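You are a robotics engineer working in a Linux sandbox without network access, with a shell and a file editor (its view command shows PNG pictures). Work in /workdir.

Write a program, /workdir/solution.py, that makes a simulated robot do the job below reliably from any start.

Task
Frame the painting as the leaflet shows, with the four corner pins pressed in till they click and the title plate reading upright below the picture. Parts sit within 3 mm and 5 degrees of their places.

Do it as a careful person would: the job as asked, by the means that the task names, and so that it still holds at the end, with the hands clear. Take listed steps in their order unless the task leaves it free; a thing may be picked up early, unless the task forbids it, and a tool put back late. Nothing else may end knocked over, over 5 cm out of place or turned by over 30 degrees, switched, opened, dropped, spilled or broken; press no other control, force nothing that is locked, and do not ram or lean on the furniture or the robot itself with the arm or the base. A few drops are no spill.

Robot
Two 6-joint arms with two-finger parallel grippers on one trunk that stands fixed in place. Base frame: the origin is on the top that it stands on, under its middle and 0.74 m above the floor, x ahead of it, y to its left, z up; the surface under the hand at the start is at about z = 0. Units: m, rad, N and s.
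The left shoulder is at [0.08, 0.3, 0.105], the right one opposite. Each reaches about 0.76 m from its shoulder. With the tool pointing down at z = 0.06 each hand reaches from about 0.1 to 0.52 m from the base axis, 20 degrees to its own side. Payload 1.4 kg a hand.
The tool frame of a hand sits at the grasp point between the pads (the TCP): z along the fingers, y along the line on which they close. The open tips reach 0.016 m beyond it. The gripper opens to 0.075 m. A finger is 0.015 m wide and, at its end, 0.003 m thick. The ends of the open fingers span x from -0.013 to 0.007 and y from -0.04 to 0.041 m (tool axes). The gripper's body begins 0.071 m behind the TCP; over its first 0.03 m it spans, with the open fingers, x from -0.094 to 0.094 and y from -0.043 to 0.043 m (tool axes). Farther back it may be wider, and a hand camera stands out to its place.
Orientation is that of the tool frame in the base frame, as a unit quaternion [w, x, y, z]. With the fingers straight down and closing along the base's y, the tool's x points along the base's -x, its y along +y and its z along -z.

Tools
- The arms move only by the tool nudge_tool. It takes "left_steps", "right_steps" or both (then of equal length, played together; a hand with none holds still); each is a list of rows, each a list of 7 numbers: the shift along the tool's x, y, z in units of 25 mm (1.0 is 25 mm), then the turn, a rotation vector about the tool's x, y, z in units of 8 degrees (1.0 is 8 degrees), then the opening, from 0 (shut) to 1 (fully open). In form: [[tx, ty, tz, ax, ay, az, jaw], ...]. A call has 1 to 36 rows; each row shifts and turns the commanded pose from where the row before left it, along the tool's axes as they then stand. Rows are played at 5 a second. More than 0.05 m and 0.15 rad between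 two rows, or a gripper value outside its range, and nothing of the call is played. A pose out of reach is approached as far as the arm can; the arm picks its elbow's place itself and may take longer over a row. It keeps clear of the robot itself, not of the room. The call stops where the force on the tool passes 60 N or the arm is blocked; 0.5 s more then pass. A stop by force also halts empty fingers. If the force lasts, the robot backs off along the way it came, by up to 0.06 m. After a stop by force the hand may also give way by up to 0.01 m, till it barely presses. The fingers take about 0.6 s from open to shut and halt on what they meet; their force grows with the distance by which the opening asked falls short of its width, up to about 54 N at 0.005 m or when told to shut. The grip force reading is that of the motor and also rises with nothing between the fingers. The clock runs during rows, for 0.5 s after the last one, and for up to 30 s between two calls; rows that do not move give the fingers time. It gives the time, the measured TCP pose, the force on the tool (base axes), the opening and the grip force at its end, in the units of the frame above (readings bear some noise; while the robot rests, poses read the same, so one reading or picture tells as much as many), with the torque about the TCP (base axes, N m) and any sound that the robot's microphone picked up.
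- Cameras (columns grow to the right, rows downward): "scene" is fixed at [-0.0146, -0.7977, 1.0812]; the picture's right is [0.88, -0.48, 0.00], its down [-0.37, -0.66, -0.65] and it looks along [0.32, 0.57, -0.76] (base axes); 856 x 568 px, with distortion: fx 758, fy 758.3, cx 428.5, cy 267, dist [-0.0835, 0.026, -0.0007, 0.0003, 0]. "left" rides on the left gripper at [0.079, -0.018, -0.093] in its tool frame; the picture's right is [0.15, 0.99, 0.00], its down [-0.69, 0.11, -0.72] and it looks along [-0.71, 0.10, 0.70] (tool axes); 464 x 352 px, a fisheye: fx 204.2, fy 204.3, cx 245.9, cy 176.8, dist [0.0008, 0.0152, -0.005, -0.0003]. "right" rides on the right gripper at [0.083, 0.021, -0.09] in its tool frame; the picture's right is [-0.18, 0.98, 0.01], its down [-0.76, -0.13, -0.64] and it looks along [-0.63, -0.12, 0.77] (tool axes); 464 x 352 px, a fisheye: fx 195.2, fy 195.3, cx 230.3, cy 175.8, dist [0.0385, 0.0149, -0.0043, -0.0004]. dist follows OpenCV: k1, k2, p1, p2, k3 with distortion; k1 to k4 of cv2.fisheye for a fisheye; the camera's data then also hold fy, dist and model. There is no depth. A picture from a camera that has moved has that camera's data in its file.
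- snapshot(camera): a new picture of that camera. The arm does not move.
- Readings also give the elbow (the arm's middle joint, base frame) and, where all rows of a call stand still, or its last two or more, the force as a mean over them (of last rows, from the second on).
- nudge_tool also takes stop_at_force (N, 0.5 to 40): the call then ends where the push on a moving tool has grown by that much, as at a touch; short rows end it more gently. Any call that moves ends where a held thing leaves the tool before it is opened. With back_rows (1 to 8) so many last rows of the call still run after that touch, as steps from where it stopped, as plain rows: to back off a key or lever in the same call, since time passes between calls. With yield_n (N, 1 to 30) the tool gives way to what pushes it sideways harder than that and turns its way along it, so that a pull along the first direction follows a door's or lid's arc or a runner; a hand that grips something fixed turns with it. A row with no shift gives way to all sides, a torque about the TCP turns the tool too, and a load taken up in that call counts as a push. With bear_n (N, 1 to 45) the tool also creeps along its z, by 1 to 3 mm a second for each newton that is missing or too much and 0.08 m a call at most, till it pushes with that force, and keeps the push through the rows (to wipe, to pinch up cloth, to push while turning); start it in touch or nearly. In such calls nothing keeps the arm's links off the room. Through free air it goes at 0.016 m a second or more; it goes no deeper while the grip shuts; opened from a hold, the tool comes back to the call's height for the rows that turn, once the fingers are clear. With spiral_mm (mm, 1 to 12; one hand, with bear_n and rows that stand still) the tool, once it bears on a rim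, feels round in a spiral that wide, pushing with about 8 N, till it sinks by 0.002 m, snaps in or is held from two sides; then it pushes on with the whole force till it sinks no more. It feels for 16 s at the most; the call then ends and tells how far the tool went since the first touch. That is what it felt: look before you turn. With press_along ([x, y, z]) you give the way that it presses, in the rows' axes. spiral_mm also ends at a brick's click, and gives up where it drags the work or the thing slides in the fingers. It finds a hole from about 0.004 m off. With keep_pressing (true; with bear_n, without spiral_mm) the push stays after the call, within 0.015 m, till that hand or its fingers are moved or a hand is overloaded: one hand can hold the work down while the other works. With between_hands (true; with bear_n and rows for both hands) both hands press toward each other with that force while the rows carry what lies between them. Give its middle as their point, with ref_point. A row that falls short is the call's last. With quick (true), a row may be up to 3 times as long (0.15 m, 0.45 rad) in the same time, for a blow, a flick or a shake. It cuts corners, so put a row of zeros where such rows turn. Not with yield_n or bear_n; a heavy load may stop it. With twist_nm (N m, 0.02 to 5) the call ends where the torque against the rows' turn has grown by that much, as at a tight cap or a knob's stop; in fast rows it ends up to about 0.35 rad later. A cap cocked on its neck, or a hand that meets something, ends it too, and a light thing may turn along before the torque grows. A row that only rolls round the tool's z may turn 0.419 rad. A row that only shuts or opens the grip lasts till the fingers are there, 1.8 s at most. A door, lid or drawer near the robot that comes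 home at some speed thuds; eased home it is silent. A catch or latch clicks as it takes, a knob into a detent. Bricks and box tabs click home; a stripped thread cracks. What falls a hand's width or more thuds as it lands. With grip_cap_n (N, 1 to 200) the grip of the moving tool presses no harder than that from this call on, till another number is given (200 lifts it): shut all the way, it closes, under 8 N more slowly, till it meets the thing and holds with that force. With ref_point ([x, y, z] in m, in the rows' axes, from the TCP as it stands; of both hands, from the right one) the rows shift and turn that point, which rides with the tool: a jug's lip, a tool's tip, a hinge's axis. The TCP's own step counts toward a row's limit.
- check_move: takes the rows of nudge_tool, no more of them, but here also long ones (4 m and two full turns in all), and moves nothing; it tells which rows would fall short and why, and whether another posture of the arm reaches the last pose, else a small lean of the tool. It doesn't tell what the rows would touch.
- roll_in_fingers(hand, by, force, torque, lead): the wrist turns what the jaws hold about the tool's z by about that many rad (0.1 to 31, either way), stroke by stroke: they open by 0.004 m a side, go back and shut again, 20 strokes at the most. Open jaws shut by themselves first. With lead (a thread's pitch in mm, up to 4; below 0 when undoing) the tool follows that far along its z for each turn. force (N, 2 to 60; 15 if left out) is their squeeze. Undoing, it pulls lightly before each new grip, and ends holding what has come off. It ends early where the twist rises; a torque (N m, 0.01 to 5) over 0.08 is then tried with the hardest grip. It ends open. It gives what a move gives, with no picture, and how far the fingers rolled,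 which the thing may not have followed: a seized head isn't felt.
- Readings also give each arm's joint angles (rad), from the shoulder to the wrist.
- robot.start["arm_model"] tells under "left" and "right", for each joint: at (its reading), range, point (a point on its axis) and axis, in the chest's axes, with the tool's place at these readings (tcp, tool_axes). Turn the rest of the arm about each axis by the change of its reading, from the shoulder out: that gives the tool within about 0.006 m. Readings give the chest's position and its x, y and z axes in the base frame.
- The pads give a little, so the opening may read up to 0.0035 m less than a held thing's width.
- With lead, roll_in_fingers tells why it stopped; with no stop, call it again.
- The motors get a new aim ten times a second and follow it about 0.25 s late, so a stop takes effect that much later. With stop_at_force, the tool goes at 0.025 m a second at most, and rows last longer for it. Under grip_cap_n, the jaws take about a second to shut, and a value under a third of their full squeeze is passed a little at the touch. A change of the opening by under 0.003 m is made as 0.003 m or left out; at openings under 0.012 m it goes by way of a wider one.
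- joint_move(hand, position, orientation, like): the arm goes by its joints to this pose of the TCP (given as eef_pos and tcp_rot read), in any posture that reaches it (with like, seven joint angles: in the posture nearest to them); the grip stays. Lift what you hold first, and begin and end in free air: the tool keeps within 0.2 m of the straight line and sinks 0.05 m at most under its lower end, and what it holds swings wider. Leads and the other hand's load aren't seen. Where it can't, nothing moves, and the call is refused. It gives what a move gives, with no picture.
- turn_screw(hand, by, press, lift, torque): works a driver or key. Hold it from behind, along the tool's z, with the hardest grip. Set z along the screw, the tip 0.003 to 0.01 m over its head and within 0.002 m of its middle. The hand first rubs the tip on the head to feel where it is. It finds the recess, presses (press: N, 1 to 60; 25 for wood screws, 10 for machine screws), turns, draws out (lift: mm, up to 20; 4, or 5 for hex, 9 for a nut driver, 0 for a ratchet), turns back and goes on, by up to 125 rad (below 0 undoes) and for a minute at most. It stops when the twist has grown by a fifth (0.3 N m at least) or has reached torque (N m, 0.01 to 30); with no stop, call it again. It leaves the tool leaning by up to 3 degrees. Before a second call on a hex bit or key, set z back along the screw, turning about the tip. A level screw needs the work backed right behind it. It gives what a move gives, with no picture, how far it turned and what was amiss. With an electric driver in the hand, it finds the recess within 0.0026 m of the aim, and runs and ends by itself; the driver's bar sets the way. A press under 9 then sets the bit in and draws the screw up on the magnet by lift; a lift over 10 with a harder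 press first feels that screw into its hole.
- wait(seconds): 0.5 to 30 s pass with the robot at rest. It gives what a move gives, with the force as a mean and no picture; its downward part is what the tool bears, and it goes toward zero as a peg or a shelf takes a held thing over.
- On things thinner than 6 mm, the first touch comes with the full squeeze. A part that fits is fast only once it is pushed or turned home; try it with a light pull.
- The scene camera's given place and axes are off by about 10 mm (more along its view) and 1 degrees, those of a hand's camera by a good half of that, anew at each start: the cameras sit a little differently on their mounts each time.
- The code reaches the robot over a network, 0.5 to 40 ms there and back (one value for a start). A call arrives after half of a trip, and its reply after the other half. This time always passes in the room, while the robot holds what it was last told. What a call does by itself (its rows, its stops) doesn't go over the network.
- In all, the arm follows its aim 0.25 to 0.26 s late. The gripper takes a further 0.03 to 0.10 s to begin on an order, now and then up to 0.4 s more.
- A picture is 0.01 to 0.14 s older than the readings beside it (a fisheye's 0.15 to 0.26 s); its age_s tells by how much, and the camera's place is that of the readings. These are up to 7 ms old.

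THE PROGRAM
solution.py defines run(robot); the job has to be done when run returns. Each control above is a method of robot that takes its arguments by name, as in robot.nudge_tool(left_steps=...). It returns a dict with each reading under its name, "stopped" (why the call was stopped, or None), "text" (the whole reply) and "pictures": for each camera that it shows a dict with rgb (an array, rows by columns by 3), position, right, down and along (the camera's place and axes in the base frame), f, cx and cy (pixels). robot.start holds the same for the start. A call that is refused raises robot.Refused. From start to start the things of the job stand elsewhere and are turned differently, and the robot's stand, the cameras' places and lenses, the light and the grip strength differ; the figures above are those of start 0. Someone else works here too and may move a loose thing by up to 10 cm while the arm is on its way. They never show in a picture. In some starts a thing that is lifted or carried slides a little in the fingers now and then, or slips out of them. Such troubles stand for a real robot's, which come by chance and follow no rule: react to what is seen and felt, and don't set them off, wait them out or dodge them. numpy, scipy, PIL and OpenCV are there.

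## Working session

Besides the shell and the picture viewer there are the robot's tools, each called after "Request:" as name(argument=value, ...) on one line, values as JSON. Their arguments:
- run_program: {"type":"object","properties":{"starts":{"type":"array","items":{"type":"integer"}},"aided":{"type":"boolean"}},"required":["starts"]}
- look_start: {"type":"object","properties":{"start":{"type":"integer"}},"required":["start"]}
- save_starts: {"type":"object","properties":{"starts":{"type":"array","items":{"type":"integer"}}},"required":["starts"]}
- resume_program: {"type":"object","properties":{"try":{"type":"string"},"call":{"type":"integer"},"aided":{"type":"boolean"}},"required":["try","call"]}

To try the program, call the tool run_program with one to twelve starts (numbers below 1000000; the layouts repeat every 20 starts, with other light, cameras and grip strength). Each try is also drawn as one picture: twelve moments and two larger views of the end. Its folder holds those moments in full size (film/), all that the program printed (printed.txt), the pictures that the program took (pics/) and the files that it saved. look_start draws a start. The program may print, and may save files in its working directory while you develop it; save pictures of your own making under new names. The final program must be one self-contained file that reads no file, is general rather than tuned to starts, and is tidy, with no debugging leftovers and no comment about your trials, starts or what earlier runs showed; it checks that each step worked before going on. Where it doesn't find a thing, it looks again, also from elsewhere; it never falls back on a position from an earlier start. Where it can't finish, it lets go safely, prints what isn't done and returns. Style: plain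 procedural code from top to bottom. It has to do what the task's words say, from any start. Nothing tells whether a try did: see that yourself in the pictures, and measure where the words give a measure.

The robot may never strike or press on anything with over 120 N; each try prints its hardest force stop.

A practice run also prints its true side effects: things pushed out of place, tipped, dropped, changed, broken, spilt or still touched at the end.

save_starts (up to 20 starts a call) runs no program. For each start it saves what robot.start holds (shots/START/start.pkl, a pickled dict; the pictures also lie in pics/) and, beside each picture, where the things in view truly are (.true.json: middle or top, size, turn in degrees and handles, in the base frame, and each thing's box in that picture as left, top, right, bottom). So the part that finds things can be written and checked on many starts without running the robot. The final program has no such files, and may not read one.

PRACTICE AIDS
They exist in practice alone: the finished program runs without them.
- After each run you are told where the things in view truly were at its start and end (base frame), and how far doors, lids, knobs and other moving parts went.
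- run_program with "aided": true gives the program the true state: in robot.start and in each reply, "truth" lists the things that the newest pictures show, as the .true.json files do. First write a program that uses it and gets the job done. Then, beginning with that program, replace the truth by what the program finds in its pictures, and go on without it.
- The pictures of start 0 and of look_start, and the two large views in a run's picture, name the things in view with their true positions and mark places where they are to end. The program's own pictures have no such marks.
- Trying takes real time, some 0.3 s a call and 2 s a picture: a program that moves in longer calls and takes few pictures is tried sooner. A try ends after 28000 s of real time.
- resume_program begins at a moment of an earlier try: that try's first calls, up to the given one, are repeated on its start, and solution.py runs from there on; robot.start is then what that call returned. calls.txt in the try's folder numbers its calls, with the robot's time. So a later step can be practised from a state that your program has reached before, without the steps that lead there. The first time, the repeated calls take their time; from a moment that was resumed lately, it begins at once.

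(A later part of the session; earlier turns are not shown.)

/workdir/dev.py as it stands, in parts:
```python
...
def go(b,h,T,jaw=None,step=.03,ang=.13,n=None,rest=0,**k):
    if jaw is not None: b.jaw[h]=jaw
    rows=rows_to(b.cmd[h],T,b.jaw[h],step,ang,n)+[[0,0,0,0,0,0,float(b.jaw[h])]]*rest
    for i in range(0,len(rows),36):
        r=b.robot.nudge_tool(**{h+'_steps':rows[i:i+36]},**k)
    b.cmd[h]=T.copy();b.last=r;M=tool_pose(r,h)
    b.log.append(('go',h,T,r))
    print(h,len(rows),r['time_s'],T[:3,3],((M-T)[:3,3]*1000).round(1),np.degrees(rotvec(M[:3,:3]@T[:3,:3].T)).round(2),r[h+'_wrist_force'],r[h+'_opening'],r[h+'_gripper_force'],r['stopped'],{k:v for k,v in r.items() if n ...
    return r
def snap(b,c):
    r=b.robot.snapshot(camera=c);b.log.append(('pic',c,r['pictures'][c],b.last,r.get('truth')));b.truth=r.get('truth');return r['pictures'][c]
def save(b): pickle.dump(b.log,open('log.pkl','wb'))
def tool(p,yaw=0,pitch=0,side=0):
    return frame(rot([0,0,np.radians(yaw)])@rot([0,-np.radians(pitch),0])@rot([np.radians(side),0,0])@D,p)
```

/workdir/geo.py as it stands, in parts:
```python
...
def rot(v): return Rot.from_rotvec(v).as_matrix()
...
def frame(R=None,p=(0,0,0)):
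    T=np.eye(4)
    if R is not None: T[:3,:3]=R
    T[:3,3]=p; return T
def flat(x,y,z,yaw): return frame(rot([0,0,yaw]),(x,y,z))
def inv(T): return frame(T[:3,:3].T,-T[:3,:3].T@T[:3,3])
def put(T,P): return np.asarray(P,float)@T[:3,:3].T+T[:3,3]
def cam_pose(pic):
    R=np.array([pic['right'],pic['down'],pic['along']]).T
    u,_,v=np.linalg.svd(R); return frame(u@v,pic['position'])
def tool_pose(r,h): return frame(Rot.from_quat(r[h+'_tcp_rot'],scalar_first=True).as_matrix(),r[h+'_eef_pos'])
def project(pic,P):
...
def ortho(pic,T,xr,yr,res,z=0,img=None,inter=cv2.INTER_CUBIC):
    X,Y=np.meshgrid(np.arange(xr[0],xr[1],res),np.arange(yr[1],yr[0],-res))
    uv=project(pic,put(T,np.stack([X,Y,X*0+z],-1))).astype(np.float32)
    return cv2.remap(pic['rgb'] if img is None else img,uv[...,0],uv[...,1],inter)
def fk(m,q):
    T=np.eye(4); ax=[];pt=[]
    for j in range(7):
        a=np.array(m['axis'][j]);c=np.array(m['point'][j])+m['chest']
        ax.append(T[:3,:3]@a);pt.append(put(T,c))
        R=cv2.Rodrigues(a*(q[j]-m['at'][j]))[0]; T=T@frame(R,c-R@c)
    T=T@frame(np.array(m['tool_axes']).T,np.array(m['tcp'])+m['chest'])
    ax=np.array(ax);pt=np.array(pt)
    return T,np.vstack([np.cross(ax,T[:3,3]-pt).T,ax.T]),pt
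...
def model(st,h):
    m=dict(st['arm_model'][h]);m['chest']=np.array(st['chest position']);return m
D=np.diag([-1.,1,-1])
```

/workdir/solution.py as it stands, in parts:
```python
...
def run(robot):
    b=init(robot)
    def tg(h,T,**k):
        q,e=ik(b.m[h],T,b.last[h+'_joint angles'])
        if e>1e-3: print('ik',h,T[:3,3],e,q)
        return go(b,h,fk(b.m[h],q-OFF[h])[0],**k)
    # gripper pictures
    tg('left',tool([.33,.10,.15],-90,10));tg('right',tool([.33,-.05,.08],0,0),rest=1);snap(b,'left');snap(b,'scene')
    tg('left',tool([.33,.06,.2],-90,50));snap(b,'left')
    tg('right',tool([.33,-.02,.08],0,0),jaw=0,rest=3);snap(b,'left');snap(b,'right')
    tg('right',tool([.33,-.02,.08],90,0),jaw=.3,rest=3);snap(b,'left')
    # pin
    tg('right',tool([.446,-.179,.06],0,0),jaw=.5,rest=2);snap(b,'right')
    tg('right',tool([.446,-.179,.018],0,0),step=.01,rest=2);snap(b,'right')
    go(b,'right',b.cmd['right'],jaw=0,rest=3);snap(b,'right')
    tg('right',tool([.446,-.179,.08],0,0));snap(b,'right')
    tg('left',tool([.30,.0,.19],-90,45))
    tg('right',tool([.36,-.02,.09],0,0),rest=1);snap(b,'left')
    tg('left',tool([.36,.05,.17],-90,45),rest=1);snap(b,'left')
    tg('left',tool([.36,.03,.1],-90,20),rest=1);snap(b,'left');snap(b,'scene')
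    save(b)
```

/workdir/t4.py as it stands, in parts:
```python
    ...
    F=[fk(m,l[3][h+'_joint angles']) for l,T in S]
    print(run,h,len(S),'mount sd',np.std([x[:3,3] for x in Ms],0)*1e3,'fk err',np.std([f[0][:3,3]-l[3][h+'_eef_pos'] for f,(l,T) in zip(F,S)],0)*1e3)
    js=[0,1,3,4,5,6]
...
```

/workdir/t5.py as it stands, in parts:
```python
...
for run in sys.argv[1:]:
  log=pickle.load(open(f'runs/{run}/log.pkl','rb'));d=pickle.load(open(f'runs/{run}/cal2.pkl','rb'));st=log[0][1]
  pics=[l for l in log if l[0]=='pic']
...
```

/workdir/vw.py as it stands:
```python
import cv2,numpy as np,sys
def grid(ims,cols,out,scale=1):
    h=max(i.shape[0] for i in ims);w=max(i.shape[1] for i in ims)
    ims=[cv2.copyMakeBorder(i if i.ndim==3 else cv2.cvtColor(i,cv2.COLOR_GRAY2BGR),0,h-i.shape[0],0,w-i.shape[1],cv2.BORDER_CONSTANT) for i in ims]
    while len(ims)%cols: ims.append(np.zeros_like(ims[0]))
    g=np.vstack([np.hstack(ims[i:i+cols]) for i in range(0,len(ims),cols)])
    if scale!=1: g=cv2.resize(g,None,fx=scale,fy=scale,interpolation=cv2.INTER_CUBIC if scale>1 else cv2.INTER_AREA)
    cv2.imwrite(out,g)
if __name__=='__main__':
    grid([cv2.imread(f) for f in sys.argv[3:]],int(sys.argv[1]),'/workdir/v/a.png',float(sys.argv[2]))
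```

Request:
save_starts(starts=[20,40,28,35,39,1000,1019,21,22,23,25,26,29,30,31,32,33,34,36,38])

```text
shots/20: start.pkl, pics/000_scene.true.json, pics/000_right.true.json, pics/000_left.true.json
shots/40: start.pkl, pics/000_scene.true.json, pics/000_right.true.json, pics/000_left.true.json
shots/28: start.pkl, pics/000_scene.true.json, pics/000_right.true.json, pics/000_left.true.json
shots/35: start.pkl, pics/000_scene.true.json, pics/000_right.true.json, pics/000_left.true.json
shots/39: start.pkl, pics/000_scene.true.json, pics/000_right.true.json, pics/000_left.true.json
shots/1000: start.pkl, pics/000_scene.true.json, pics/000_right.true.json, pics/000_left.true.json
shots/1019: start.pkl, pics/000_scene.true.json, pics/000_right.true.json, pics/000_left.true.json
shots/21: start.pkl, pics/000_scene.true.json, pics/000_right.true.json, pics/000_left.true.json
shots/22: start.pkl, pics/000_scene.true.json, pics/000_right.true.json, pics/000_left.true.json
shots/23: start.pkl, pics/000_scene.true.json, pics/000_right.true.json, pics/000_left.true.json
shots/25: start.pkl, pics/000_scene.true.json, pics/000_right.true.json, pics/000_left.true.json
shots/26: start.pkl, pics/000_scene.true.json, pics/000_right.true.json, pics/000_left.true.json
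shots/29: start.pkl, pics/000_scene.true.json, pics/000_right.true.json, pics/000_left.true.json
shots/30: start.pkl, pics/000_scene.true.json, pics/000_right.true.json, pics/000_left.true.json
shots/31: start.pkl, pics/000_scene.true.json, pics/000_right.true.json, pics/000_left.true.json
shots/32: start.pkl, pics/000_scene.true.json, pics/000_right.true.json, pics/000_left.true.json
shots/33: start.pkl, pics/000_scene.true.json, pics/000_right.true.json, pics/000_left.true.json
shots/34: start.pkl, pics/000_scene.true.json, pics/000_right.true.json, pics/000_left.true.json
shots/36: start.pkl, pics/000_scene.true.json, pics/000_right.true.json, pics/000_left.true.json
shots/38: start.pkl, pics/000_scene.true.json, pics/000_right.true.json, pics/000_left.true.json
```

```bash
cd /workdir; cut -c1-130 runs/005_start8/out.txt | sed -n 7,10p; python3 vw.py 4 1 $(ls runs/005_start8/pics/*t.png | tail -n +3); python3 -c "
import json
for s in (0,20,40,1000,19,39,1019,15,35):
    d=json.load(open(f'shots/{s}/pics/000_scene.true.json'))['things']
    print(s,json.load(open(f'shots/{s}/pics/000_scene.json'))['position'],[(t['centre'],t['size'][0],t['yaw'],t['tilt']) for t in d if t['name'][:5] in('drill','title','mount')])
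"
```

```text
right 7 14.8 [ 0.4339 -0.1782  0.0225] [-240.7   43.1    8.8] [ -2.22  -2.44 -75.75] [-0.8, 0.5, 1.4] 0.037 0.1 None 
right 4 16.4 [ 0.4339 -0.1782  0.0225] [-241.    43.1    8.2] [ -2.47  -2.44 -75.74] [-2.0, -1.2, 0.1] 0.0 45.7 None 
right 3 17.5 [ 0.4336 -0.1783  0.0845] [-237.6   49.2    5.1] [ -0.85  -2.69 -75.21] [-0.1, -0.9, -1.1] 0.0 45.3 None 
left 3 18.6 [ 0.3016 -0.0028  0.195 ] [-6.5  0.7  0.7] [-0.38  0.51 -1.51] [-2.9, 2.4, -2.2] 0.075 0.0 None 
0 [-0.0146, -0.7977, 1.0812] [([0.42, 0.071, 0.024], 0.304, 4.0, 0), ([0.517, 0.223, 0.011], 0.066, -162.0, 90), ([0.403, 0.045, 0.01], 0.27, -88.0, 0)]
20 [-0.2387, -0.7778, 0.9782] [([0.468, -0.065, 0.027], 0.304, -73.0, 1), ([0.53, 0.176, 0.012], 0.066, 119.0, 180), ([0.403, 0.046, 0.01], 0.27, -88.0, 0)]
40 [0.1313, 0.1105, 1.049] [([0.421, 0.211, 0.012], 0.304, -171.0, 0), ([0.514, 0.188, 0.011], 0.066, 154.0, 90), ([0.403, 0.045, 0.01], 0.27, -88.0, 0)]
1000 [-0.0863, -0.8395, 1.0211] [([0.533, 0.106, 0.017], 0.304, -75.0, 40), ([0.541, 0.241, 0.011], 0.066, -180.0, 90), ([0.403, 0.045, 0.01], 0.27, -88.0, 0)]
19 [-0.167, -0.7336, 1.2343] [([0.216, 0.16, 0.008], 0.321, -174.0, 0), ([0.321, 0.372, 0.007], 0.07, -119.0, 90), ([0.309, -0.033, 0.005], 0.285, -86.0, 0)]
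39 [-0.0388, -0.2105, 1.1029] [([0.216, 0.16, 0.008], 0.321, -174.0, 0), ([0.319, 0.374, 0.007], 0.07, -118.0, 90), ([0.309, -0.033, 0.005], 0.285, -86.0, 0)]
1019 [0.0065, -0.2063, 1.1184] [([0.216, 0.16, 0.008], 0.321, -174.0, 0), ([0.319, 0.373, 0.007], 0.07, -119.0, 90), ([0.309, -0.033, 0.005], 0.285, -86.0, 0)]
15 [0.042, -0.0084, 1.0573] [([0.502, 0.576, 0.008], 0.308, -5.0, 0), ([0.432, 0.476, 0.008], 0.067, 3.0, 0), ([0.412, 0.297, 0.006], 0.273, -94.0, 0)]
35 [-0.0439, -0.3137, 0.8962] [([0.502, 0.576, 0.008], 0.308, -5.0, 0), ([0.432, 0.476, 0.008], 0.067, 3.0, 0), ([0.412, 0.297, 0.006], 0.273, -94.0, 0)]
```

View /workdir/v/a.png

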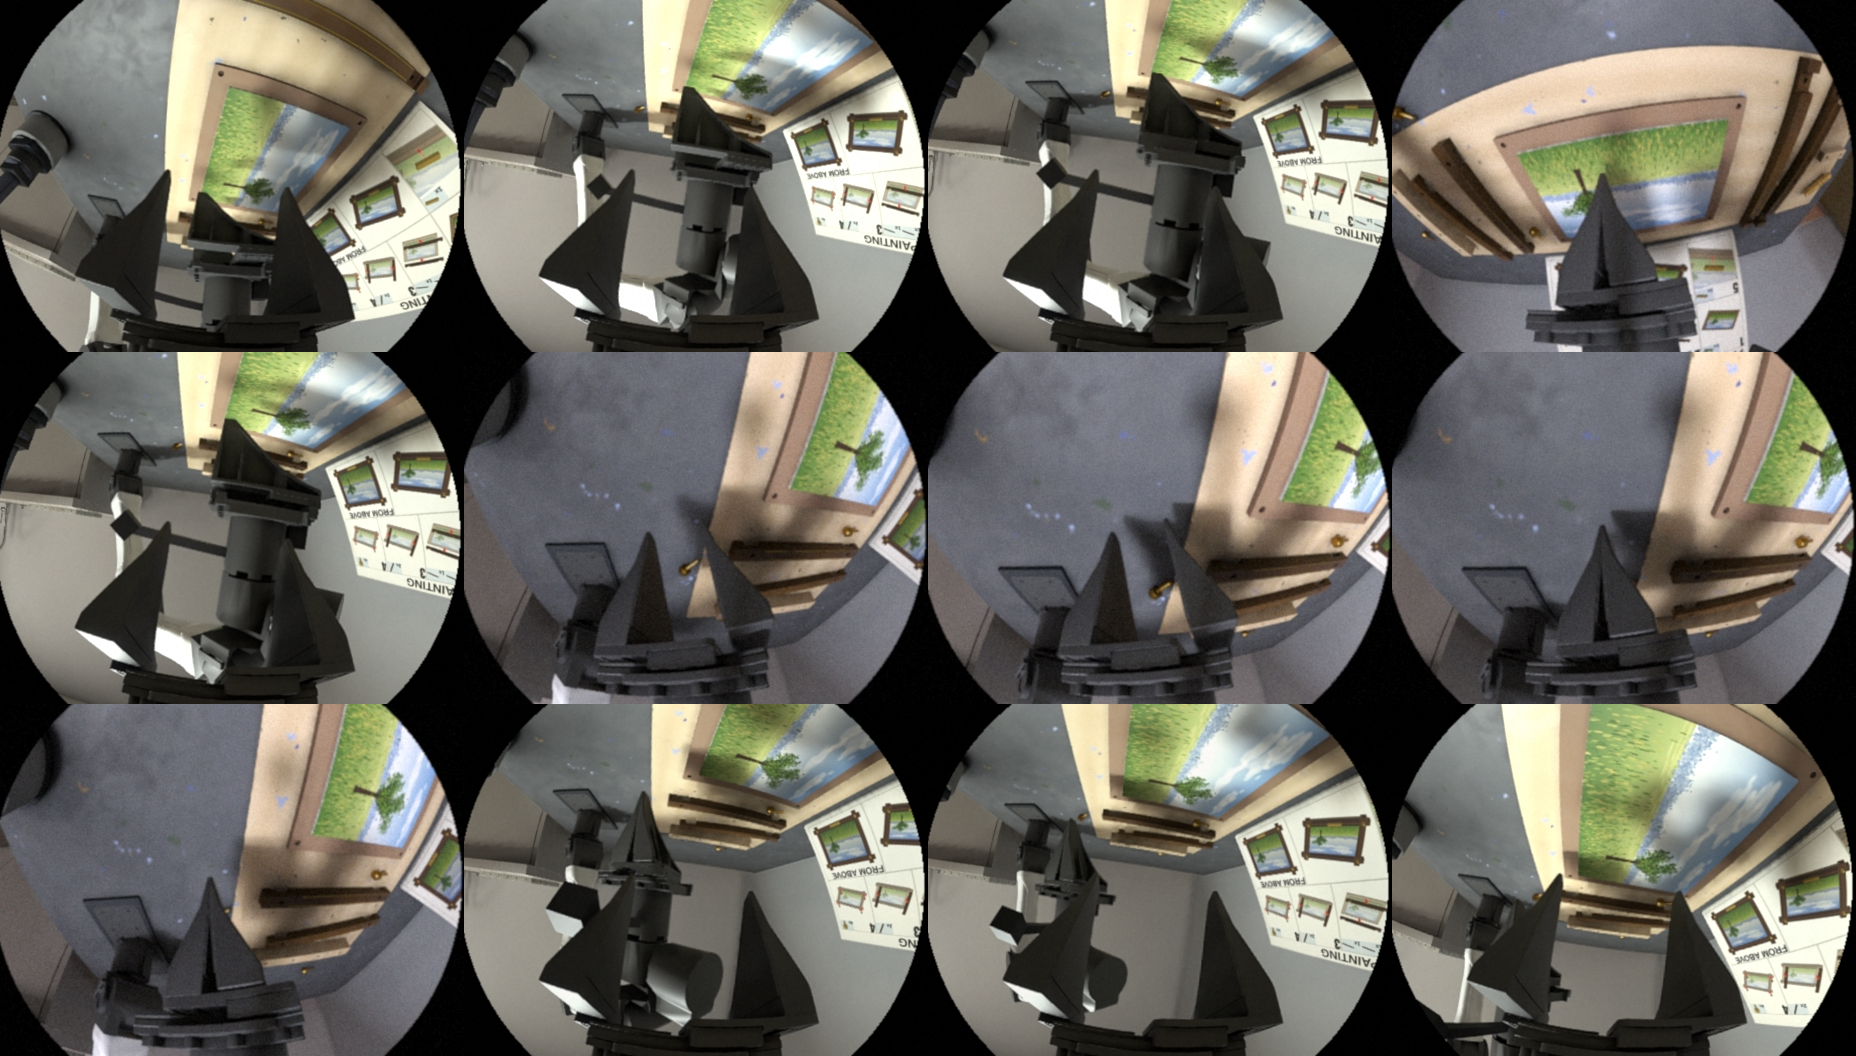

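```bash
cd /workdir; sed -n 5p runs/005_start8/out.txt; python3 - <<'EOF'
import json
for s in (21,22,23,25,26,28,29,30,31,32,33,34,36,38):
    a,b=[json.load(open(f'shots/{k}/pics/000_scene.true.json'))['things'] for k in (s,s-20)]
    print(s,max(min(max(abs(x-y) for x,y in zip(t['centre'],u['centre'])) for u in b) for t in a).__round__(3),end='; ')
s=open('dev.py').read()
s=s.replace("    b.log.append(('go'","    if np.linalg.norm((M-T)[:3,3])>.02 or r['stopped']: b.cmd[h]=M\n    b.log.append(('go'")
open('dev.py','w').write(s)
s=open('solution.py').read()
s=s[:s.index('    # gripper')]+'''
    tg('right',tool([.446,-.179,.06],0,0),jaw=.5,rest=2)
    tg('right',tool([.446,-.179,.018],0,0),step=.01,rest=2);snap(b,'right')
    go(b,'right',b.cmd['right'],jaw=0,rest=3);snap(b,'right')
    tg('right',tool([.446,-.179,.08],0,0));snap(b,'right')
    tg('left',tool([.36,.08,.06],-10,0))
    for T in (tool([.32,-.02,.10],60,50),tool([.31,.02,.10],60,60),tool([.31,.04,.10],60,70),tool([.31,.05,.10],60,70)@flat(0,0,0,.8),tool([.31,.05,.10],60,70)@flat(0,0,0,1.5),tool([.31,.06,.115],60,70)@flat(0,0,0,1.5)):
        tg('right',T,rest=1);snap(b,'left')
    tg('right',tool([.40,-.1,.08],0,0));tg('right',tool([.38,-.05,.032],0,0),rest=1);go(b,'right',b.cmd['right'],jaw=.6,rest=3);tg('right',tool([.38,-.05,.08],0,0))
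    tg('right',tool([.40,-.214,.07],-6,0));tg('right',tool([.40,-.214,.019],-6,0),step=.01,rest=2);go(b,'right',b.cmd['right'],jaw=0,rest=3)
    tg('right',tool([.40,-.214,.08],-6,0));snap(b,'right')
    for T in (tool([.30,-.07,.10],85,0),tool([.30,-.04,.105],85,0),tool([.30,-.04,.11],85,0,-40),tool([.30,-.04,.11],85,0,-80),tool([.285,-.04,.11],85,0,-80)):
        tg('right',T,rest=1);snap(b,'left')
    save(b)
'''
open('solution.py','w').write(s)
EOF
```

```text
right 16 10.0 [ 0.3194 -0.0269  0.0842] [2. 2. 1.] [ -1.77  -2.69 -87.7 ] [-4.8, -3.5, -2.2] 0.022 0.1 None {'right hand out of reach, approached as far as the arm can': 'row 1 (row 1: the arm would meet the other arm; short by 0.0 m and 0.07 rad)'}
21 0.005; 22 0.0; 23 0.001; 25 0.066; 26 0.024; 28 0.002; 29 0.0; 30 0.013; 31 0.009; 32 0.0; 33 0.002; 34 0.0; 36 0.016; 38 0.0; 
```

Request:
run_program(starts=[8], aided=true)

```text
start 8: the program ran to its end; ended at 38 s after 39 calls; force stops 0; side effects: none; picture: runs/007_start8/film.png
truly, at the start (base frame, m): drilled frame rail middle [0.438, 0.261, 0.007], turned 166.0 degrees; long frame rail middle [0.42, 0.204, 0.007], turned 174.0 degrees; short frame rail middle [0.379, -0.212, 0.007], turned 174.0 degrees; short frame rail middle [0.404, -0.303, 0.007], turned -177.0 degrees; title plate middle [0.505, 0.346, 0.006], turned 128.0 degrees; corner pin middle [0.28, -0.405, 0.006], turned -50.0 degrees; corner pin middle [0.456, -0.178, 0.006], turned 10.0 degrees; corner pin middle [0.207, -0.231, 0.003], turned 48.0 degrees; corner pin middle [0.422, -0.474, 0.003], turned -77.0 degrees; framing board middle [0.399, -0.009, 0.011], turned -96.0 degrees; mounted painting middle [0.399, -0.009, 0.005], turned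 -96.0 degrees; framing leaflet middle [0.661, -0.035, 0.119], turned -96.0 degrees
truly, at the end (base frame, m): drilled frame rail middle [0.438, 0.261, 0.007], turned 166.0 degrees; long frame rail middle [0.42, 0.204, 0.007], turned 174.0 degrees; short frame rail middle [0.378, -0.232, 0.007], turned 174.0 degrees; short frame rail middle [0.404, -0.303, 0.007], turned -177.0 degrees; title plate middle [0.505, 0.346, 0.006], turned 128.0 degrees; corner pin middle [0.282, -0.4, 0.006], turned 31.0 degrees; corner pin middle [0.455, -0.177, 0.007], turned 84.0 degrees; corner pin middle [0.207, -0.231, 0.003], turned 48.0 degrees; corner pin middle [0.42, -0.474, 0.003], turned -77.0 degrees; mounted painting middle [0.399, -0.009, 0.005], turned -96.0 degrees; framing board middle [0.399, -0.009, 0.011], turned -96.0 degrees; framing leaflet middle [0.661, -0.035, 0.119], turned -96.0 degrees
```

```bash
cd /workdir; R=$(ls -d runs/* | tail -1); cut -c1-330 $R/out.txt | sed -n 3,30p; python3 vw.py 4 1 $(ls $R/pics/*t.png | tail -n +3)
```

```text
right 4 5.6 [ 0.4339 -0.1782  0.0225] [-2.8 -0.4 -0.5] [0.2  0.36 0.16] [4.2, 0.4, -0.4] 0.0 45.8 None 
right 3 6.9 [ 0.4336 -0.1783  0.0845] [ 1.   0.2 -2.3] [ 0.43 -0.33  0.16] [-2.5, -0.2, -2.7] 0.0 45.4 None 
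left 8 9.0 [0.3624 0.0781 0.0638] [-4.4  1.2  0.3] [-0.58  0.72 -0.76] [-4.6, 2.6, -1.8] 0.075 0.0 None 
right 12 11.9 [ 0.3101 -0.0239  0.0947] [-3.  -2.  -3.1] [-0.71  0.85 -0.36] [3.8, 3.3, 0.4] 0.0 45.4 None 
right 3 13.1 [0.3015 0.0165 0.0932] [-2.9 -1.5  0.3] [-0.45  0.6   0.91] [0.8, 0.3, 3.0] 0.0 45.5 None 
right 3 14.2 [0.3026 0.0378 0.0919] [-2.5 -3.1 -1.1] [-0.87  0.45  0.18] [0.4, -0.9, 3.0] 0.0 45.1 None 
right 8 16.3 [0.3029 0.0487 0.0927] [ 0.2 -1.6 -2.2] [-0.79 -0.2  -0.16] [0.2, 1.3, 2.5] 0.0 45.3 None 
right 7 18.3 [0.3041 0.0497 0.0926] [-0.2 -1.2 -2.9] [-0.82 -0.19 -0.06] [-0.6, 0.0, 2.8] 0.0 45.3 None 
right 2 19.2 [0.304  0.0596 0.1076] [-2.9 -1.2 -0.1] [ 0.33 -0.53  0.32] [0.6, -0.6, -2.8] 0.0 45.3 None 
right 10 22.2 [ 0.3878 -0.102   0.0843] [-17.1  90.4  37.7] [26.62  6.33 -3.43] [2.8, 4.7, 4.7] 0.0 45.2 stopped in row 10 (right hand): the arm was blocked (hand on the other arm); the commanded pose is now the measured one {'stops so far': 1, 'stopped in row 10 (right hand)': 'the arm was blocked (hand on the other arm); the c
right 5 23.1 [ 0.3684 -0.0532  0.0361] [ 0.3 46.3 75.3] [25.23  5.24 -2.89] [-2.2, 1.8, 14.6] 0.0 45.0 None {'right hand out of reach, approached as far as the arm can': 'row 2 (row 2: the arm would meet the other arm; short by 0.017 m and 0.087 rad)', 'stops so far': 1}
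right 4 24.8 [ 0.3687 -0.0069  0.1114] [ 1.3 -8.1 -8.2] [-3.29 -0.56 -0.26] [1.1, 2.9, 10.2] 0.0454 2.8 None {'the left forearm leant on something, up to 7 N': '', 'stops so far': 1}
right 4 25.5 [ 0.3681 -0.0534  0.0841] [ 1.9 38.4 19.1] [21.97  4.54 -3.17] [0.8, 2.9, 10.4] 0.0454 2.6 None {'right hand out of reach, approached as far as the arm can': 'row 1 (row 1: the arm would meet the other arm; short by 0.014 m and 0.105 rad)', 'stops so far': 1}
right 7 27.4 [ 0.3879 -0.213   0.0742] [  1.5 -18.2   5.5] [-5.21  0.29 -0.04] [5.0, 0.7, 1.0] 0.0448 0.0 None {'stops so far': 1}
right 8 29.6 [ 0.3882 -0.213   0.0232] [ -0.6 -21.9  11.1] [-5.8  -0.13  0.32] [-0.5, 0.7, 2.0] 0.045 0.2 None {'stops so far': 1}
right 4 31.3 [ 0.3876 -0.2349  0.0343] [ 2.1  0.  -1.9] [ 0.21 -0.35  0.13] [1.2, 0.8, 2.0] 0.0 41.2 None {'stops so far': 1}
right 2 32.2 [ 0.3878 -0.213   0.0842] [ 7.5 -2.4 -4.3] [-0.6  -1.68  0.69] [0.2, 0.3, -1.7] 0.0 41.4 None {'stops so far': 1}
right 14 35.1 [ 0.2896 -0.077   0.104 ] [ 24.2 -32.1  -9.9] [ -0.49  -0.85 -20.99] [1.6, 1.4, -1.1] 0.0 41.7 None {'right hand out of reach, approached as far as the arm can': 'row 11 (row 11: the arm would meet the other arm; short by 0.013 m and 0.122 rad)', 'stops so far': 1}
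right 4 35.9 [ 0.2897 -0.0473  0.1092] [ 24.4 -61.9 -14.5] [ -0.23  -0.76 -20.83] [3.0, 3.9, 0.4] 0.0 42.0 None {'right hand out of reach, approached as far as the arm can': 'row 1 (row 1: the arm would meet the other arm; short by 0.023 m and 0.122 rad)', 'stops so far': 1}
right 8 36.6 [ 0.2933 -0.0469  0.1116] [ 20.8 -62.3 -16.9] [ 10.45  38.67 -21.62] [2.3, 3.2, 0.7] 0.0 41.2 None {'right hand out of reach, approached as far as the arm can': 'row 1 (row 1: the arm would meet the other arm; short by 0.009 m and 0.122 rad)', 'stops so far': 1}
right 13 37.3 [ 0.2961 -0.0419  0.11  ] [ 18.  -67.3 -15.3] [ 20.96  77.89 -20.59] [3.5, 2.8, 0.4] 0.0 41.9 None {'right hand out of reach, approached as far as the arm can': 'row 1 (row 1: the arm would meet the other arm; short by 0.005 m and 0.122 rad)', 'stops so far': 1}
right 13 38.0 [ 0.2813 -0.0424  0.1109] [ 32.8 -66.8 -16.2] [ 20.98  78.03 -20.61] [3.5, 3.5, -0.4] 0.0 41.6 None {'right hand out of reach, approached as far as the arm can': 'row 1 (row 1: the arm would meet the other arm; short by 0.008 m and 0.122 rad)', 'stops so far': 1}
```

View /workdir/v/a.png

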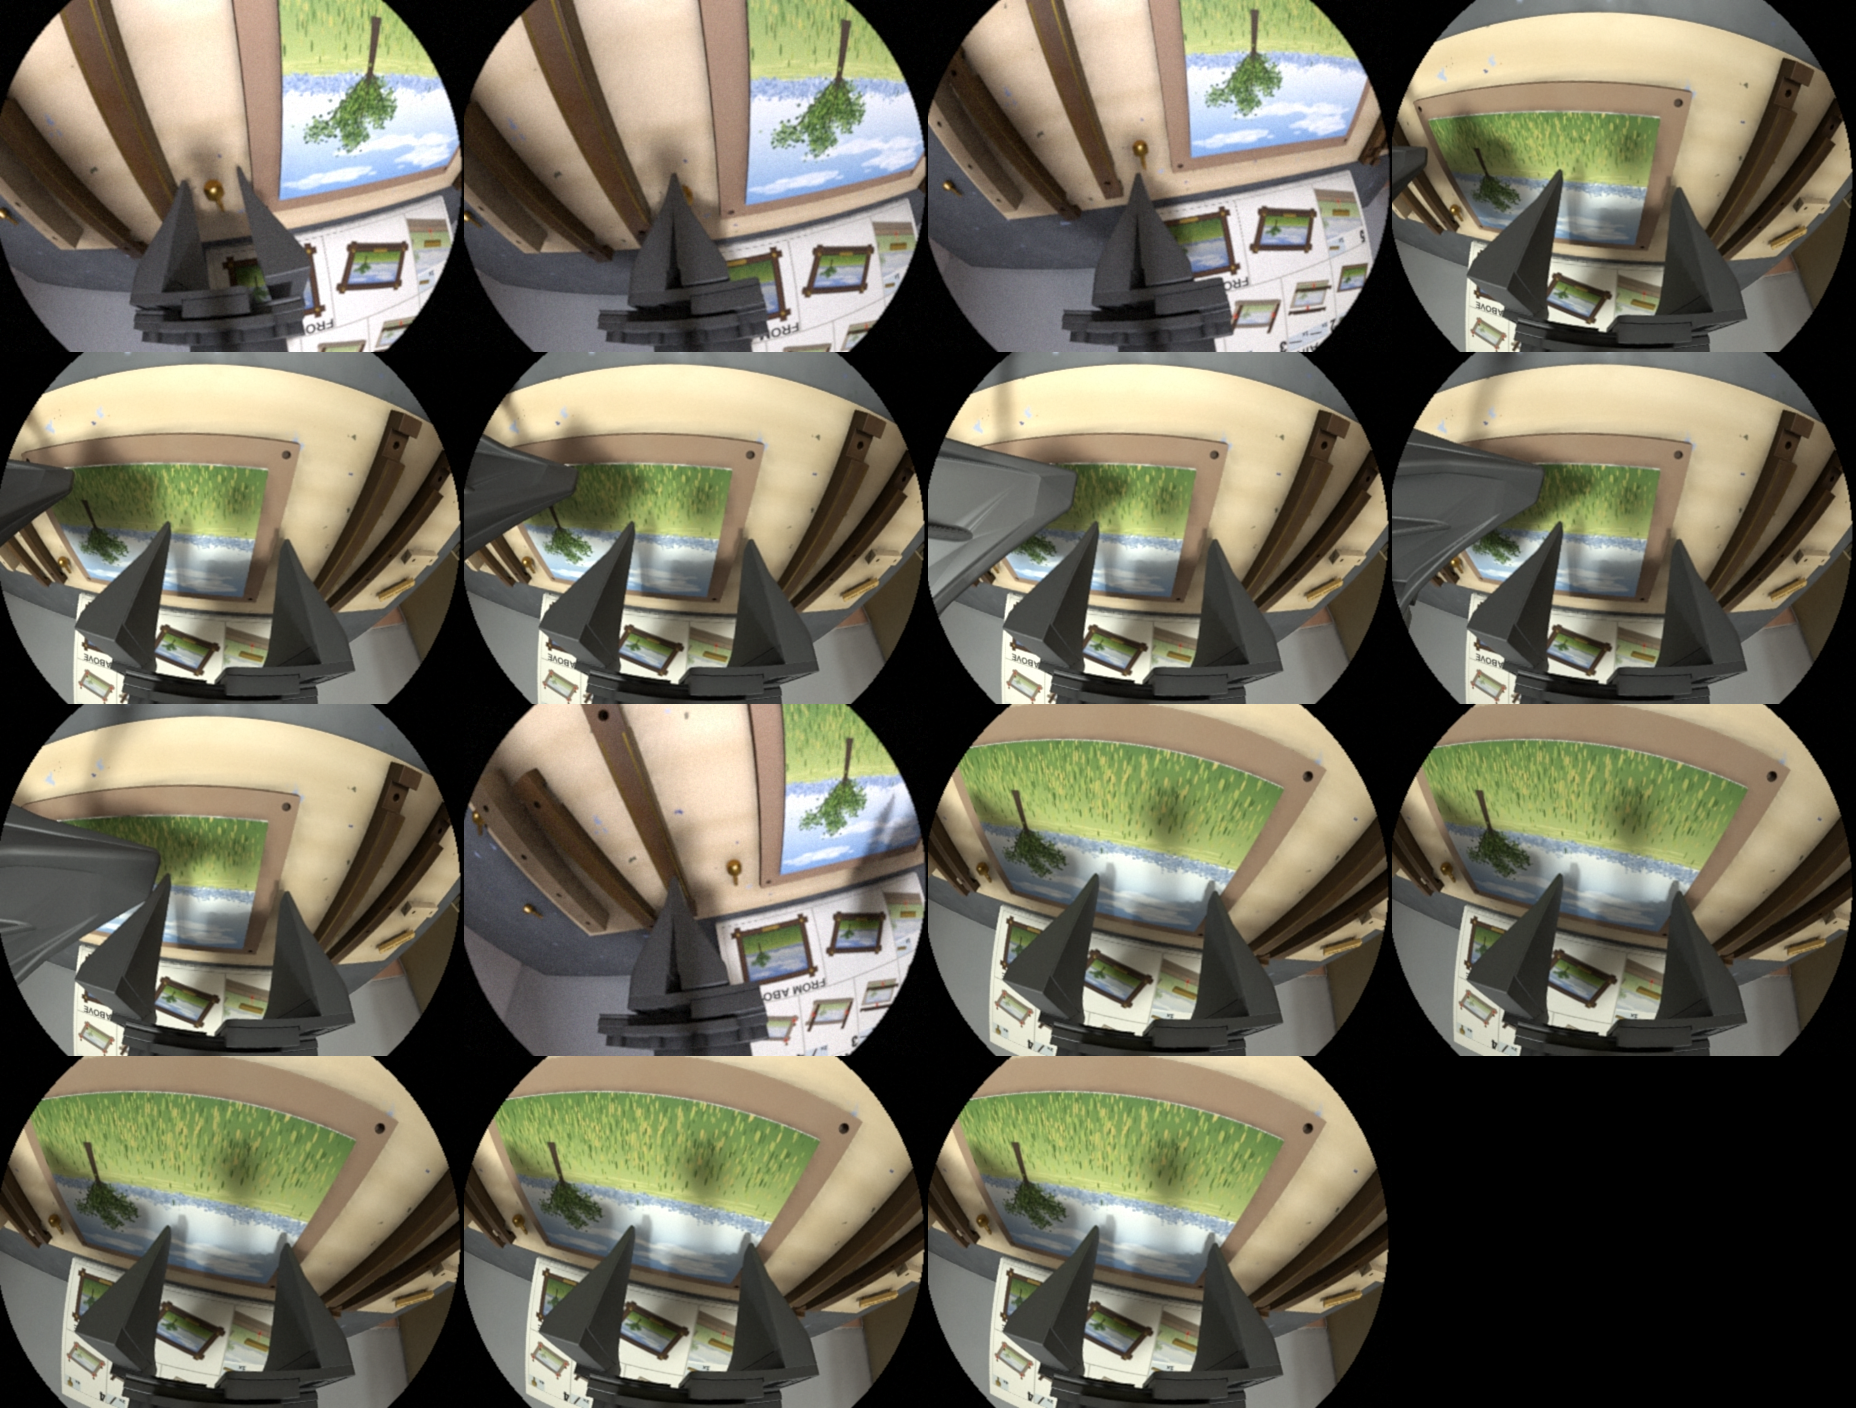

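```bash
cd /workdir
cat > t6.py <<'EOF'
from trk import *
import pickle,sys
from vw import grid
np.set_printoptions(precision=2)
ims=[]
for run in sys.argv[1:]:
  log=pickle.load(open(f'runs/{run}/log.pkl','rb'))
  for h in('left','right'):
    pics=[l for l in log if l[0]=='pic' and l[1]==h][-6:-1]
    obs=[]
    for l in pics:
        pic=l[2];M=inv(tool_pose(l[3],h))@cam_pose(pic);w=l[3][h+'_opening']
        for sg in((-1,1) if w>.005 else (0,)):
            y=sg*(w/2+.0015)
            F=frame(np.array([[0,1,0],[.7071,0,.7071],[.7071,0,-.7071]]).T,[.004,y,.016])
            o=ortho(pic,inv(M)@F,(-.012,.012),(-.018,.012),.0002)
            if w>.07 or sg==0: ims.append(o[...,::-1].copy())
            g=o.max(2).astype(np.float32);th=(np.percentile(g,4)+np.median(g[:50]))/2
            n,lab=cv2.connectedComponents(np.uint8(g<th));r=lab[-1,30:90];k=np.bincount(r[r>0]).argmax()
            ys,xs=np.where(lab==k);t=ys.min();x=xs[ys<t+8].mean()
            obs.append((y,project(pic,put(inv(M)@F,[-.012+x*.0002,.012-t*.0002,0]))))
    def res(x): return np.r_[np.concatenate([project(pic,put(inv(M)@frame(rot([0,0,np.radians(x[3])]),x[:3]/1e3),[0,y,0]))-u for y,u in obs])]
    r=least_squares(res,[4,0,16,0],loss='soft_l1');print(run,h,r.x,r.fun.std(),[l[3][h+'_opening'] for l in pics])
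grid(ims,9,'v/a.png',1.5)
EOF
time python3 t6.py 004_start8 004_start2 004_start6
```

```text
004_start8 left [ 7.38 -4.63 11.61 -8.35] 5.441372215018341 [0.075, 0.056, 0.038, 0.019, 0.0]
004_start8 right [ 5.38 -5.95 11.26 -1.08] 4.328128382276543 [0.075, 0.056, 0.038, 0.019, 0.0]
004_start2 left [-1.05  1.55 17.55 -0.38] 5.957636959149154 [0.075, 0.056, 0.038, 0.019, 0.0]
004_start2 right [ 7.56 -6.85 18.69 -0.89] 5.51644443247095 [0.075, 0.056, 0.038, 0.019, 0.0]
004_start6 left [ 0.83 -2.1  18.26 -1.18] 5.010876481591104 [0.0749, 0.0562, 0.0382, 0.0191, 0.0]
004_start6 right [ 3.33 -2.35 23.39  1.7 ] 8.344496193439102 [0.0749, 0.0562, 0.0382, 0.0191, 0.0]
real	0m0.761s
user	0m0.651s
sys	0m0.279s
```

View /workdir/v/a.png

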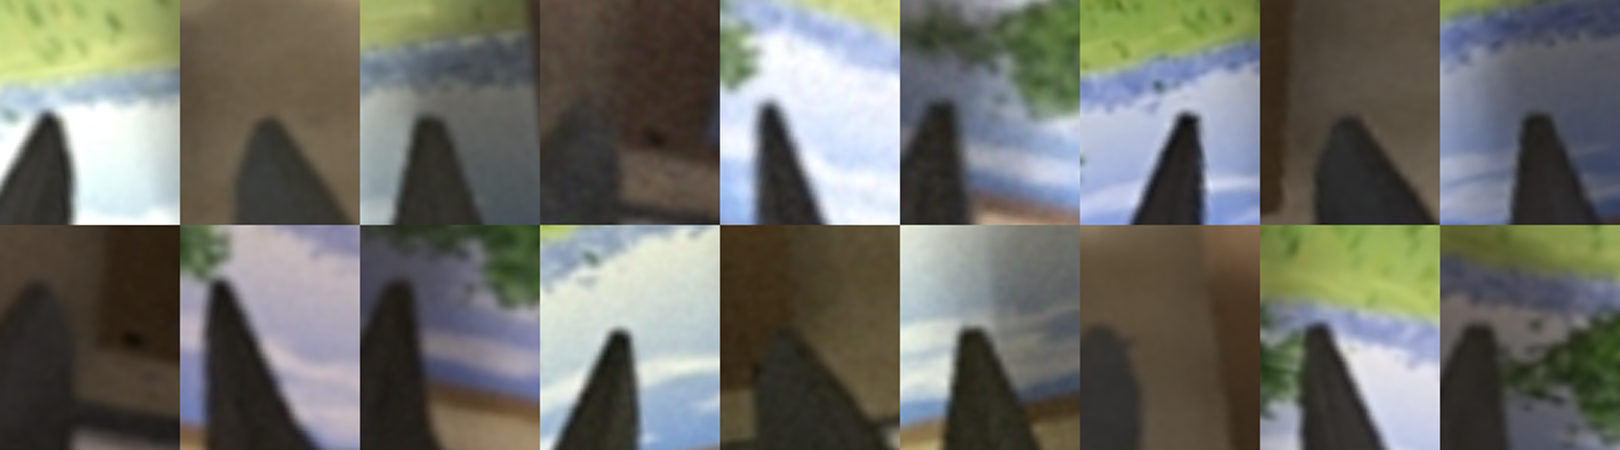

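```bash
cd /workdir; mkdir -p src; cat > src/10_geometry.py <<'EOF'
# ---------------------------------------------------------------- poses and cameras

def rot(vector):
    return cv2.Rodrigues(np.asarray(vector, float))[0]


def rotvec(matrix):
    return Rotation.from_matrix(matrix[:3, :3]).as_rotvec()


def frame(place=(0, 0, 0), axes=None):
    pose = np.eye(4)
    pose[:3, 3] = place
    if axes is not None:
        pose[:3, :3] = axes
    return pose


def turn(x=0.0, y=0.0, z=0.0):
    return frame(axes=rot([x, y, z]))


def flat(x, y, z, yaw):
    return frame((x, y, z), rot([0, 0, yaw]))


def inv(pose):
    return frame(-pose[:3, :3].T @ pose[:3, 3], pose[:3, :3].T)


def put(pose, points):
    return np.asarray(points, float) @ pose[:3, :3].T + pose[:3, 3]


def nudged(pose, change):
    """The pose after a shift and a turn in its own axes."""
    return pose @ frame(change[:3], rot(change[3:6]))


def raised(pose, height):
    return frame((0, 0, height)) @ pose


def heading(pose):
    return np.arctan2(pose[1, 0], pose[0, 0])


def wrapped(angle, period=2 * np.pi):
    return (angle + period / 2) % period - period / 2


def norm(vectors):
    return np.linalg.norm(vectors, axis=-1)


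def unit(vectors):
    return vectors / (norm(vectors)[..., None] + 1e-12)


def stated_pose(picture):
    """The camera's pose as the robot states it."""
    u, _, v = np.linalg.svd(np.array([picture["right"], picture["down"], picture["along"]]).T)
    return frame(picture["position"], u @ v)


def project(picture, points):
    """Pixels of points given in the camera's frame."""
    x, y, z = points[..., 0], points[..., 1], points[..., 2]
    k = picture["dist"]
    if picture["model"] == "fisheye":
        radius = np.hypot(x, y) + 1e-12
        angle = np.arctan2(radius, z)
        a = np.minimum(angle * angle, 2.5)
        gain = angle * (1 + a * (k[0] + a * (k[1] + a * (k[2] + a * k[3])))) / radius
        u, v = x * gain, y * gain
    else:
        x, y = x / np.maximum(z, 1e-3), y / np.maximum(z, 1e-3)
        a = np.minimum(x * x + y * y, 1.5)
        gain = 1 + a * (k[0] + a * (k[1] + a * k[4]))
        u = x * gain + 2 * k[2] * x * y + k[3] * (a + 2 * x * x)
        v = y * gain + k[2] * (a + 2 * y * y) + 2 * k[3] * x * y
    return np.stack([picture["cx"] + picture["f"] * u, picture["cy"] + picture["fy"] * v], -1)


def rays(picture, pixels):
    """Unit directions of pixels in the camera's frame."""
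    pixels = np.asarray(pixels, float)
    lens = np.array([[picture["f"], 0, picture["cx"]], [0, picture["fy"], picture["cy"]], [0, 0, 1]])
    undistort = cv2.fisheye.undistortPoints if picture["model"] == "fisheye" else cv2.undistortPoints
    plain = undistort(pixels.reshape(-1, 1, 2), lens, np.asarray(picture["dist"], float)).reshape(-1, 2)
    return unit(np.c_[plain, np.ones(len(plain))]).reshape(pixels.shape[:-1] + (3,))


# ---------------------------------------------------------------- arm kinematics
# Joints here are: swing, shoulder, elbow, wrist pitch, wrist side tilt and roll.

def make_arm(start, name):
    """Link lengths and joint ranges of one arm, from the robot's own model."""
    model = start["arm_model"][name]
    used = [0, 1, 3, 4, 5, 6]
    point = np.array(model["point"])[used] + start["chest position"]
    axis = np.array(model["axis"])[used]
    tool = frame(np.add(model["tcp"], start["chest position"]), np.array(model["tool_axes"]).T)
    wrist = point[4] + axis[4] * ((point[5] - point[4]) @ axis[4])
    ahead = np.cross(axis[1], UP)
    hand_ahead = axis[4] * np.sign(axis[4] @ ahead)
    hand_up = np.cross(hand_ahead, axis[1])
    arm = SimpleNamespace(
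        name=name, side=np.sign(point[0][1]), base=np.r_[point[0][:2], point[1][2]],
        shoulder=(point[1] - point[0]) @ ahead, upper=norm(point[2] - point[1]), fore=norm(point[3] - point[2]),
        drop=np.array([(wrist - point[3]) @ hand_ahead, 0, (wrist - point[3]) @ hand_up]),
        wrist=put(inv(tool), wrist), offset=np.zeros(6), tip=frame((-0.003, 0, 0.016)), mount=None,
        aim=read_pose(start, name), jaw=start[name + "_opening"], held=None)
    sense = np.sign([axis[0][2], 1, axis[2] @ axis[1], axis[3] @ axis[1], axis[4] @ hand_ahead, -axis[5] @ tool[:3, 2]])
    spans = (np.array(model["range"])[used] - np.array(model["at"])[used, None]) * sense[:, None]
    arm.low, arm.high = (joints_of(arm, tool)[:, None] + np.sort(spans, axis=1)).T
    return arm


def read_pose(reply, name):
    w, x, y, z = reply[name + "_tcp_rot"]
    return frame(reply[name + "_eef_pos"], Rotation.from_quat([x, y, z, w]).as_matrix())


def joints_of(arm, tool):
    """Joint angles for a pose of the TCP; the elbow is straight where the pose is too far off."""
    x, y, z = put(tool, arm.wrist) - arm.base
    swing = math.atan2(y, x)
    axes = rot([0, 0, -swing]) @ tool[:3, :3] @ DOWN[:3, :3]
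    pitch = math.atan2(axes[0, 2], axes[2, 2])
    side = -math.asin(min(1.0, max(-1.0, axes[1, 2])))
    roll = math.atan2(axes[1, 0], axes[1, 1])
    out, _, up = np.array([math.hypot(x, y) - arm.shoulder, 0, z]) - rot([0, pitch, 0]) @ arm.drop
    bend = (out ** 2 + up ** 2 - arm.upper ** 2 - arm.fore ** 2) / (2 * arm.upper * arm.fore)
    elbow = math.acos(min(1.0, max(-1.0, bend)))
    shoulder = math.atan2(out, up) - math.atan2(arm.fore * math.sin(elbow), arm.upper + arm.fore * math.cos(elbow))
    return np.array([swing, shoulder, elbow, pitch - shoulder - elbow, side, roll])


def links_of(arm, joints):
    """Shoulder, elbow, wrist pitch joint and wrist centre."""
    swing, shoulder, elbow, wrist = joints[:4]
    steps = [[arm.shoulder, 0, 0], [arm.upper * math.sin(shoulder), 0, arm.upper * math.cos(shoulder)],
             [arm.fore * math.sin(shoulder + elbow), 0, arm.fore * math.cos(shoulder + elbow)],
             rot([0, shoulder + elbow + wrist, 0]) @ arm.drop]
    return np.cumsum(steps, axis=0) @ rot([0, 0, swing]).T + arm.base


def tool_of(arm, joints):
    axes = (rot([0, 0, joints[0]]) @ rot([0, joints[1] + joints[2] + joints[3], 0])
            @ rot([joints[4], 0, 0]) @ rot([0, 0, joints[5]]) @ DOWN[:3, :3])
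    return frame(links_of(arm, joints)[3] - axes @ arm.wrist, axes)


def hand_of(arm, joints):
    """Where the fingertips truly are when the motors read these joints."""
    return tool_of(arm, joints + arm.offset) @ arm.tip


def joints_for(arm, hand):
    return joints_of(arm, hand @ inv(arm.tip)) - arm.offset


def slack(arm, joints):
    """How far the nearest joint is from its end or the elbow from being stretched (rad)."""
    return min((joints - arm.low).min(), (arm.high - joints).min(), joints[2] - 0.3)


EOF
cat > src/00_head.py <<'EOF'
"""Frame the painting: long rails, short rails, four corner pins, then the title plate."""
import math
from itertools import product
from types import SimpleNamespace

import cv2
import numpy as np
from scipy.optimize import least_squares
from scipy.spatial.transform import Rotation

DEG = np.pi / 180
UP = np.array([0.0, 0.0, 1.0])
DOWN = np.diag([-1.0, 1.0, -1.0, 1.0])
FULL_OPENING = 0.075


EOF
cat > build.sh <<'EOF'
#!/bin/bash
# build.sh [experiment.py]: lib.py = all src; solution.py = lib (+ experiment)
cd /workdir; cat src/*.py > lib.py; cat lib.py $@ > solution.py; python3 -m py_compile solution.py
EOF
chmod +x build.sh; mkdir -p ex; cat > ex/fine.py <<'EOF'
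def run(robot):
    import pickle
    np.set_printoptions(precision=2,suppress=True,linewidth=200)
    out=open('out.txt','w');rng=np.random.default_rng(0)
    arm=make_arm(robot.start,'right');log=[]
    def play(qs,**k):
        rows=[]
        for q in qs:
            T=tool_of(arm,q);d=inv(arm.aim)@T;arm.aim=T
            rows.append([float(x) for x in(*d[:3,3]/.025,*rotvec(d)/DEG/8,.3)])
        r=robot.nudge_tool(right_steps=rows,**k);return read_pose(r,'right')
    q0=joints_of(arm,flat(.36,-.1,.1,.3)@turn(y=-.2)@DOWN);q=joints_of(arm,arm.aim)
    play(np.linspace(q,q0,10)[1:]);q=q0
    def rep(tag,M,q): print(tag,(joints_of(arm,M)-q)/DEG,(M-tool_of(arm,q))[:3,3]*1e3,file=out,flush=True)
    # single joint staircase
    for j in range(6):
        o=[]
        for a in [.25,.5,.75,1,1.25,1.5,1.75,2,2,2,1.75,1.5,1.25,1,.75,.5,.25,0,0,0]:
            qq=q0.copy();qq[j]+=a*DEG;o.append((joints_of(arm,play([qq]))-q0)[j]/DEG)
        print('j',j,np.array(o),file=out)
    for mode in ('rest','dither1','dither.5','slow'):
        for i in range(5):
            g=q0+rng.uniform(-1,1,6)*3*DEG
            path=list(np.linspace(q,g,4)[1:]);q=g
            if mode=='rest': path+=[g]*10
            if mode=='slow': path=[g+(path[0]-g)*.65**k for k in range(12)]+[g]
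            if mode[0]=='d': path+=[g+(-1)**k*(1-k/10)*float(mode[6:])*np.array([.5,.5,.5,1,1,1])*DEG for k in range(11)]
            rep(mode,play(path),g)
EOF
./build.sh ex/fine.py; python3 - <<'EOF'
from lib import *
import pickle
np.set_printoptions(precision=4,suppress=True,linewidth=200)
log=pickle.load(open('runs/004_start6/log.pkl','rb'))
for h in('left','right'):
    a=make_arm(log[0][1],h);print({k:v for k,v in vars(a).items() if k in('base','shoulder','upper','fore','drop','wrist','low','high')})
    E=[];F=[]
    for l in log:
        if l[0]=='go' and l[1]==h:
            T=read_pose(l[3],h);q=joints_of(a,T);F.append(abs(tool_of(a,q)-T).max());E.append(np.r_[q,np.array(l[3][h+'_joint angles'])[[0,1,3,4,5,6]]])
    E=np.array(E);print(max(F),np.minimum((E[:,:6]-E[:,6:]).std(0),(E[:,:6]+E[:,6:]).std(0)))
EOF
```

```text
{'base': array([0.0599, 0.2998, 0.105 ]), 'shoulder': np.float64(0.020000490000000003), 'upper': np.float64(0.26406347721712675), 'fore': np.float64(0.2522843039112818), 'drop': array([-0.    ,  0.    , -0.0739]), 'wrist': array([-0.044 ,  0.    , -0.1663]), 'low': array([-3.0192, -1.5361, -0.2047, -4.4376, -1.5359, -2.0597]), 'high': array([ 2.5833,  2.0592,  2.8147, -1.3658,  1.5359,  2.0593])}
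4.440892098500626e-16 [0.0007 0.0011 0.0017 0.0015 0.0011 0.0012]
{'base': array([ 0.0599, -0.3002,  0.105 ]), 'shoulder': np.float64(0.0199911), 'upper': np.float64(0.2640084468345663), 'fore': np.float64(0.2521854079838879), 'drop': array([ 0.   ,  0.   , -0.074]), 'wrist': array([-0.0439,  0.    , -0.1663]), 'low': array([-2.5833, -1.5359, -0.2055, -4.4371, -1.5358, -2.0594]), 'high': array([ 3.0192,  2.0594,  2.8139, -1.3653,  1.5359,  2.0596])}
4.440892098500626e-16 [0.0008 0.0011 0.0017 0.0015 0.0011 0.001 ]
```

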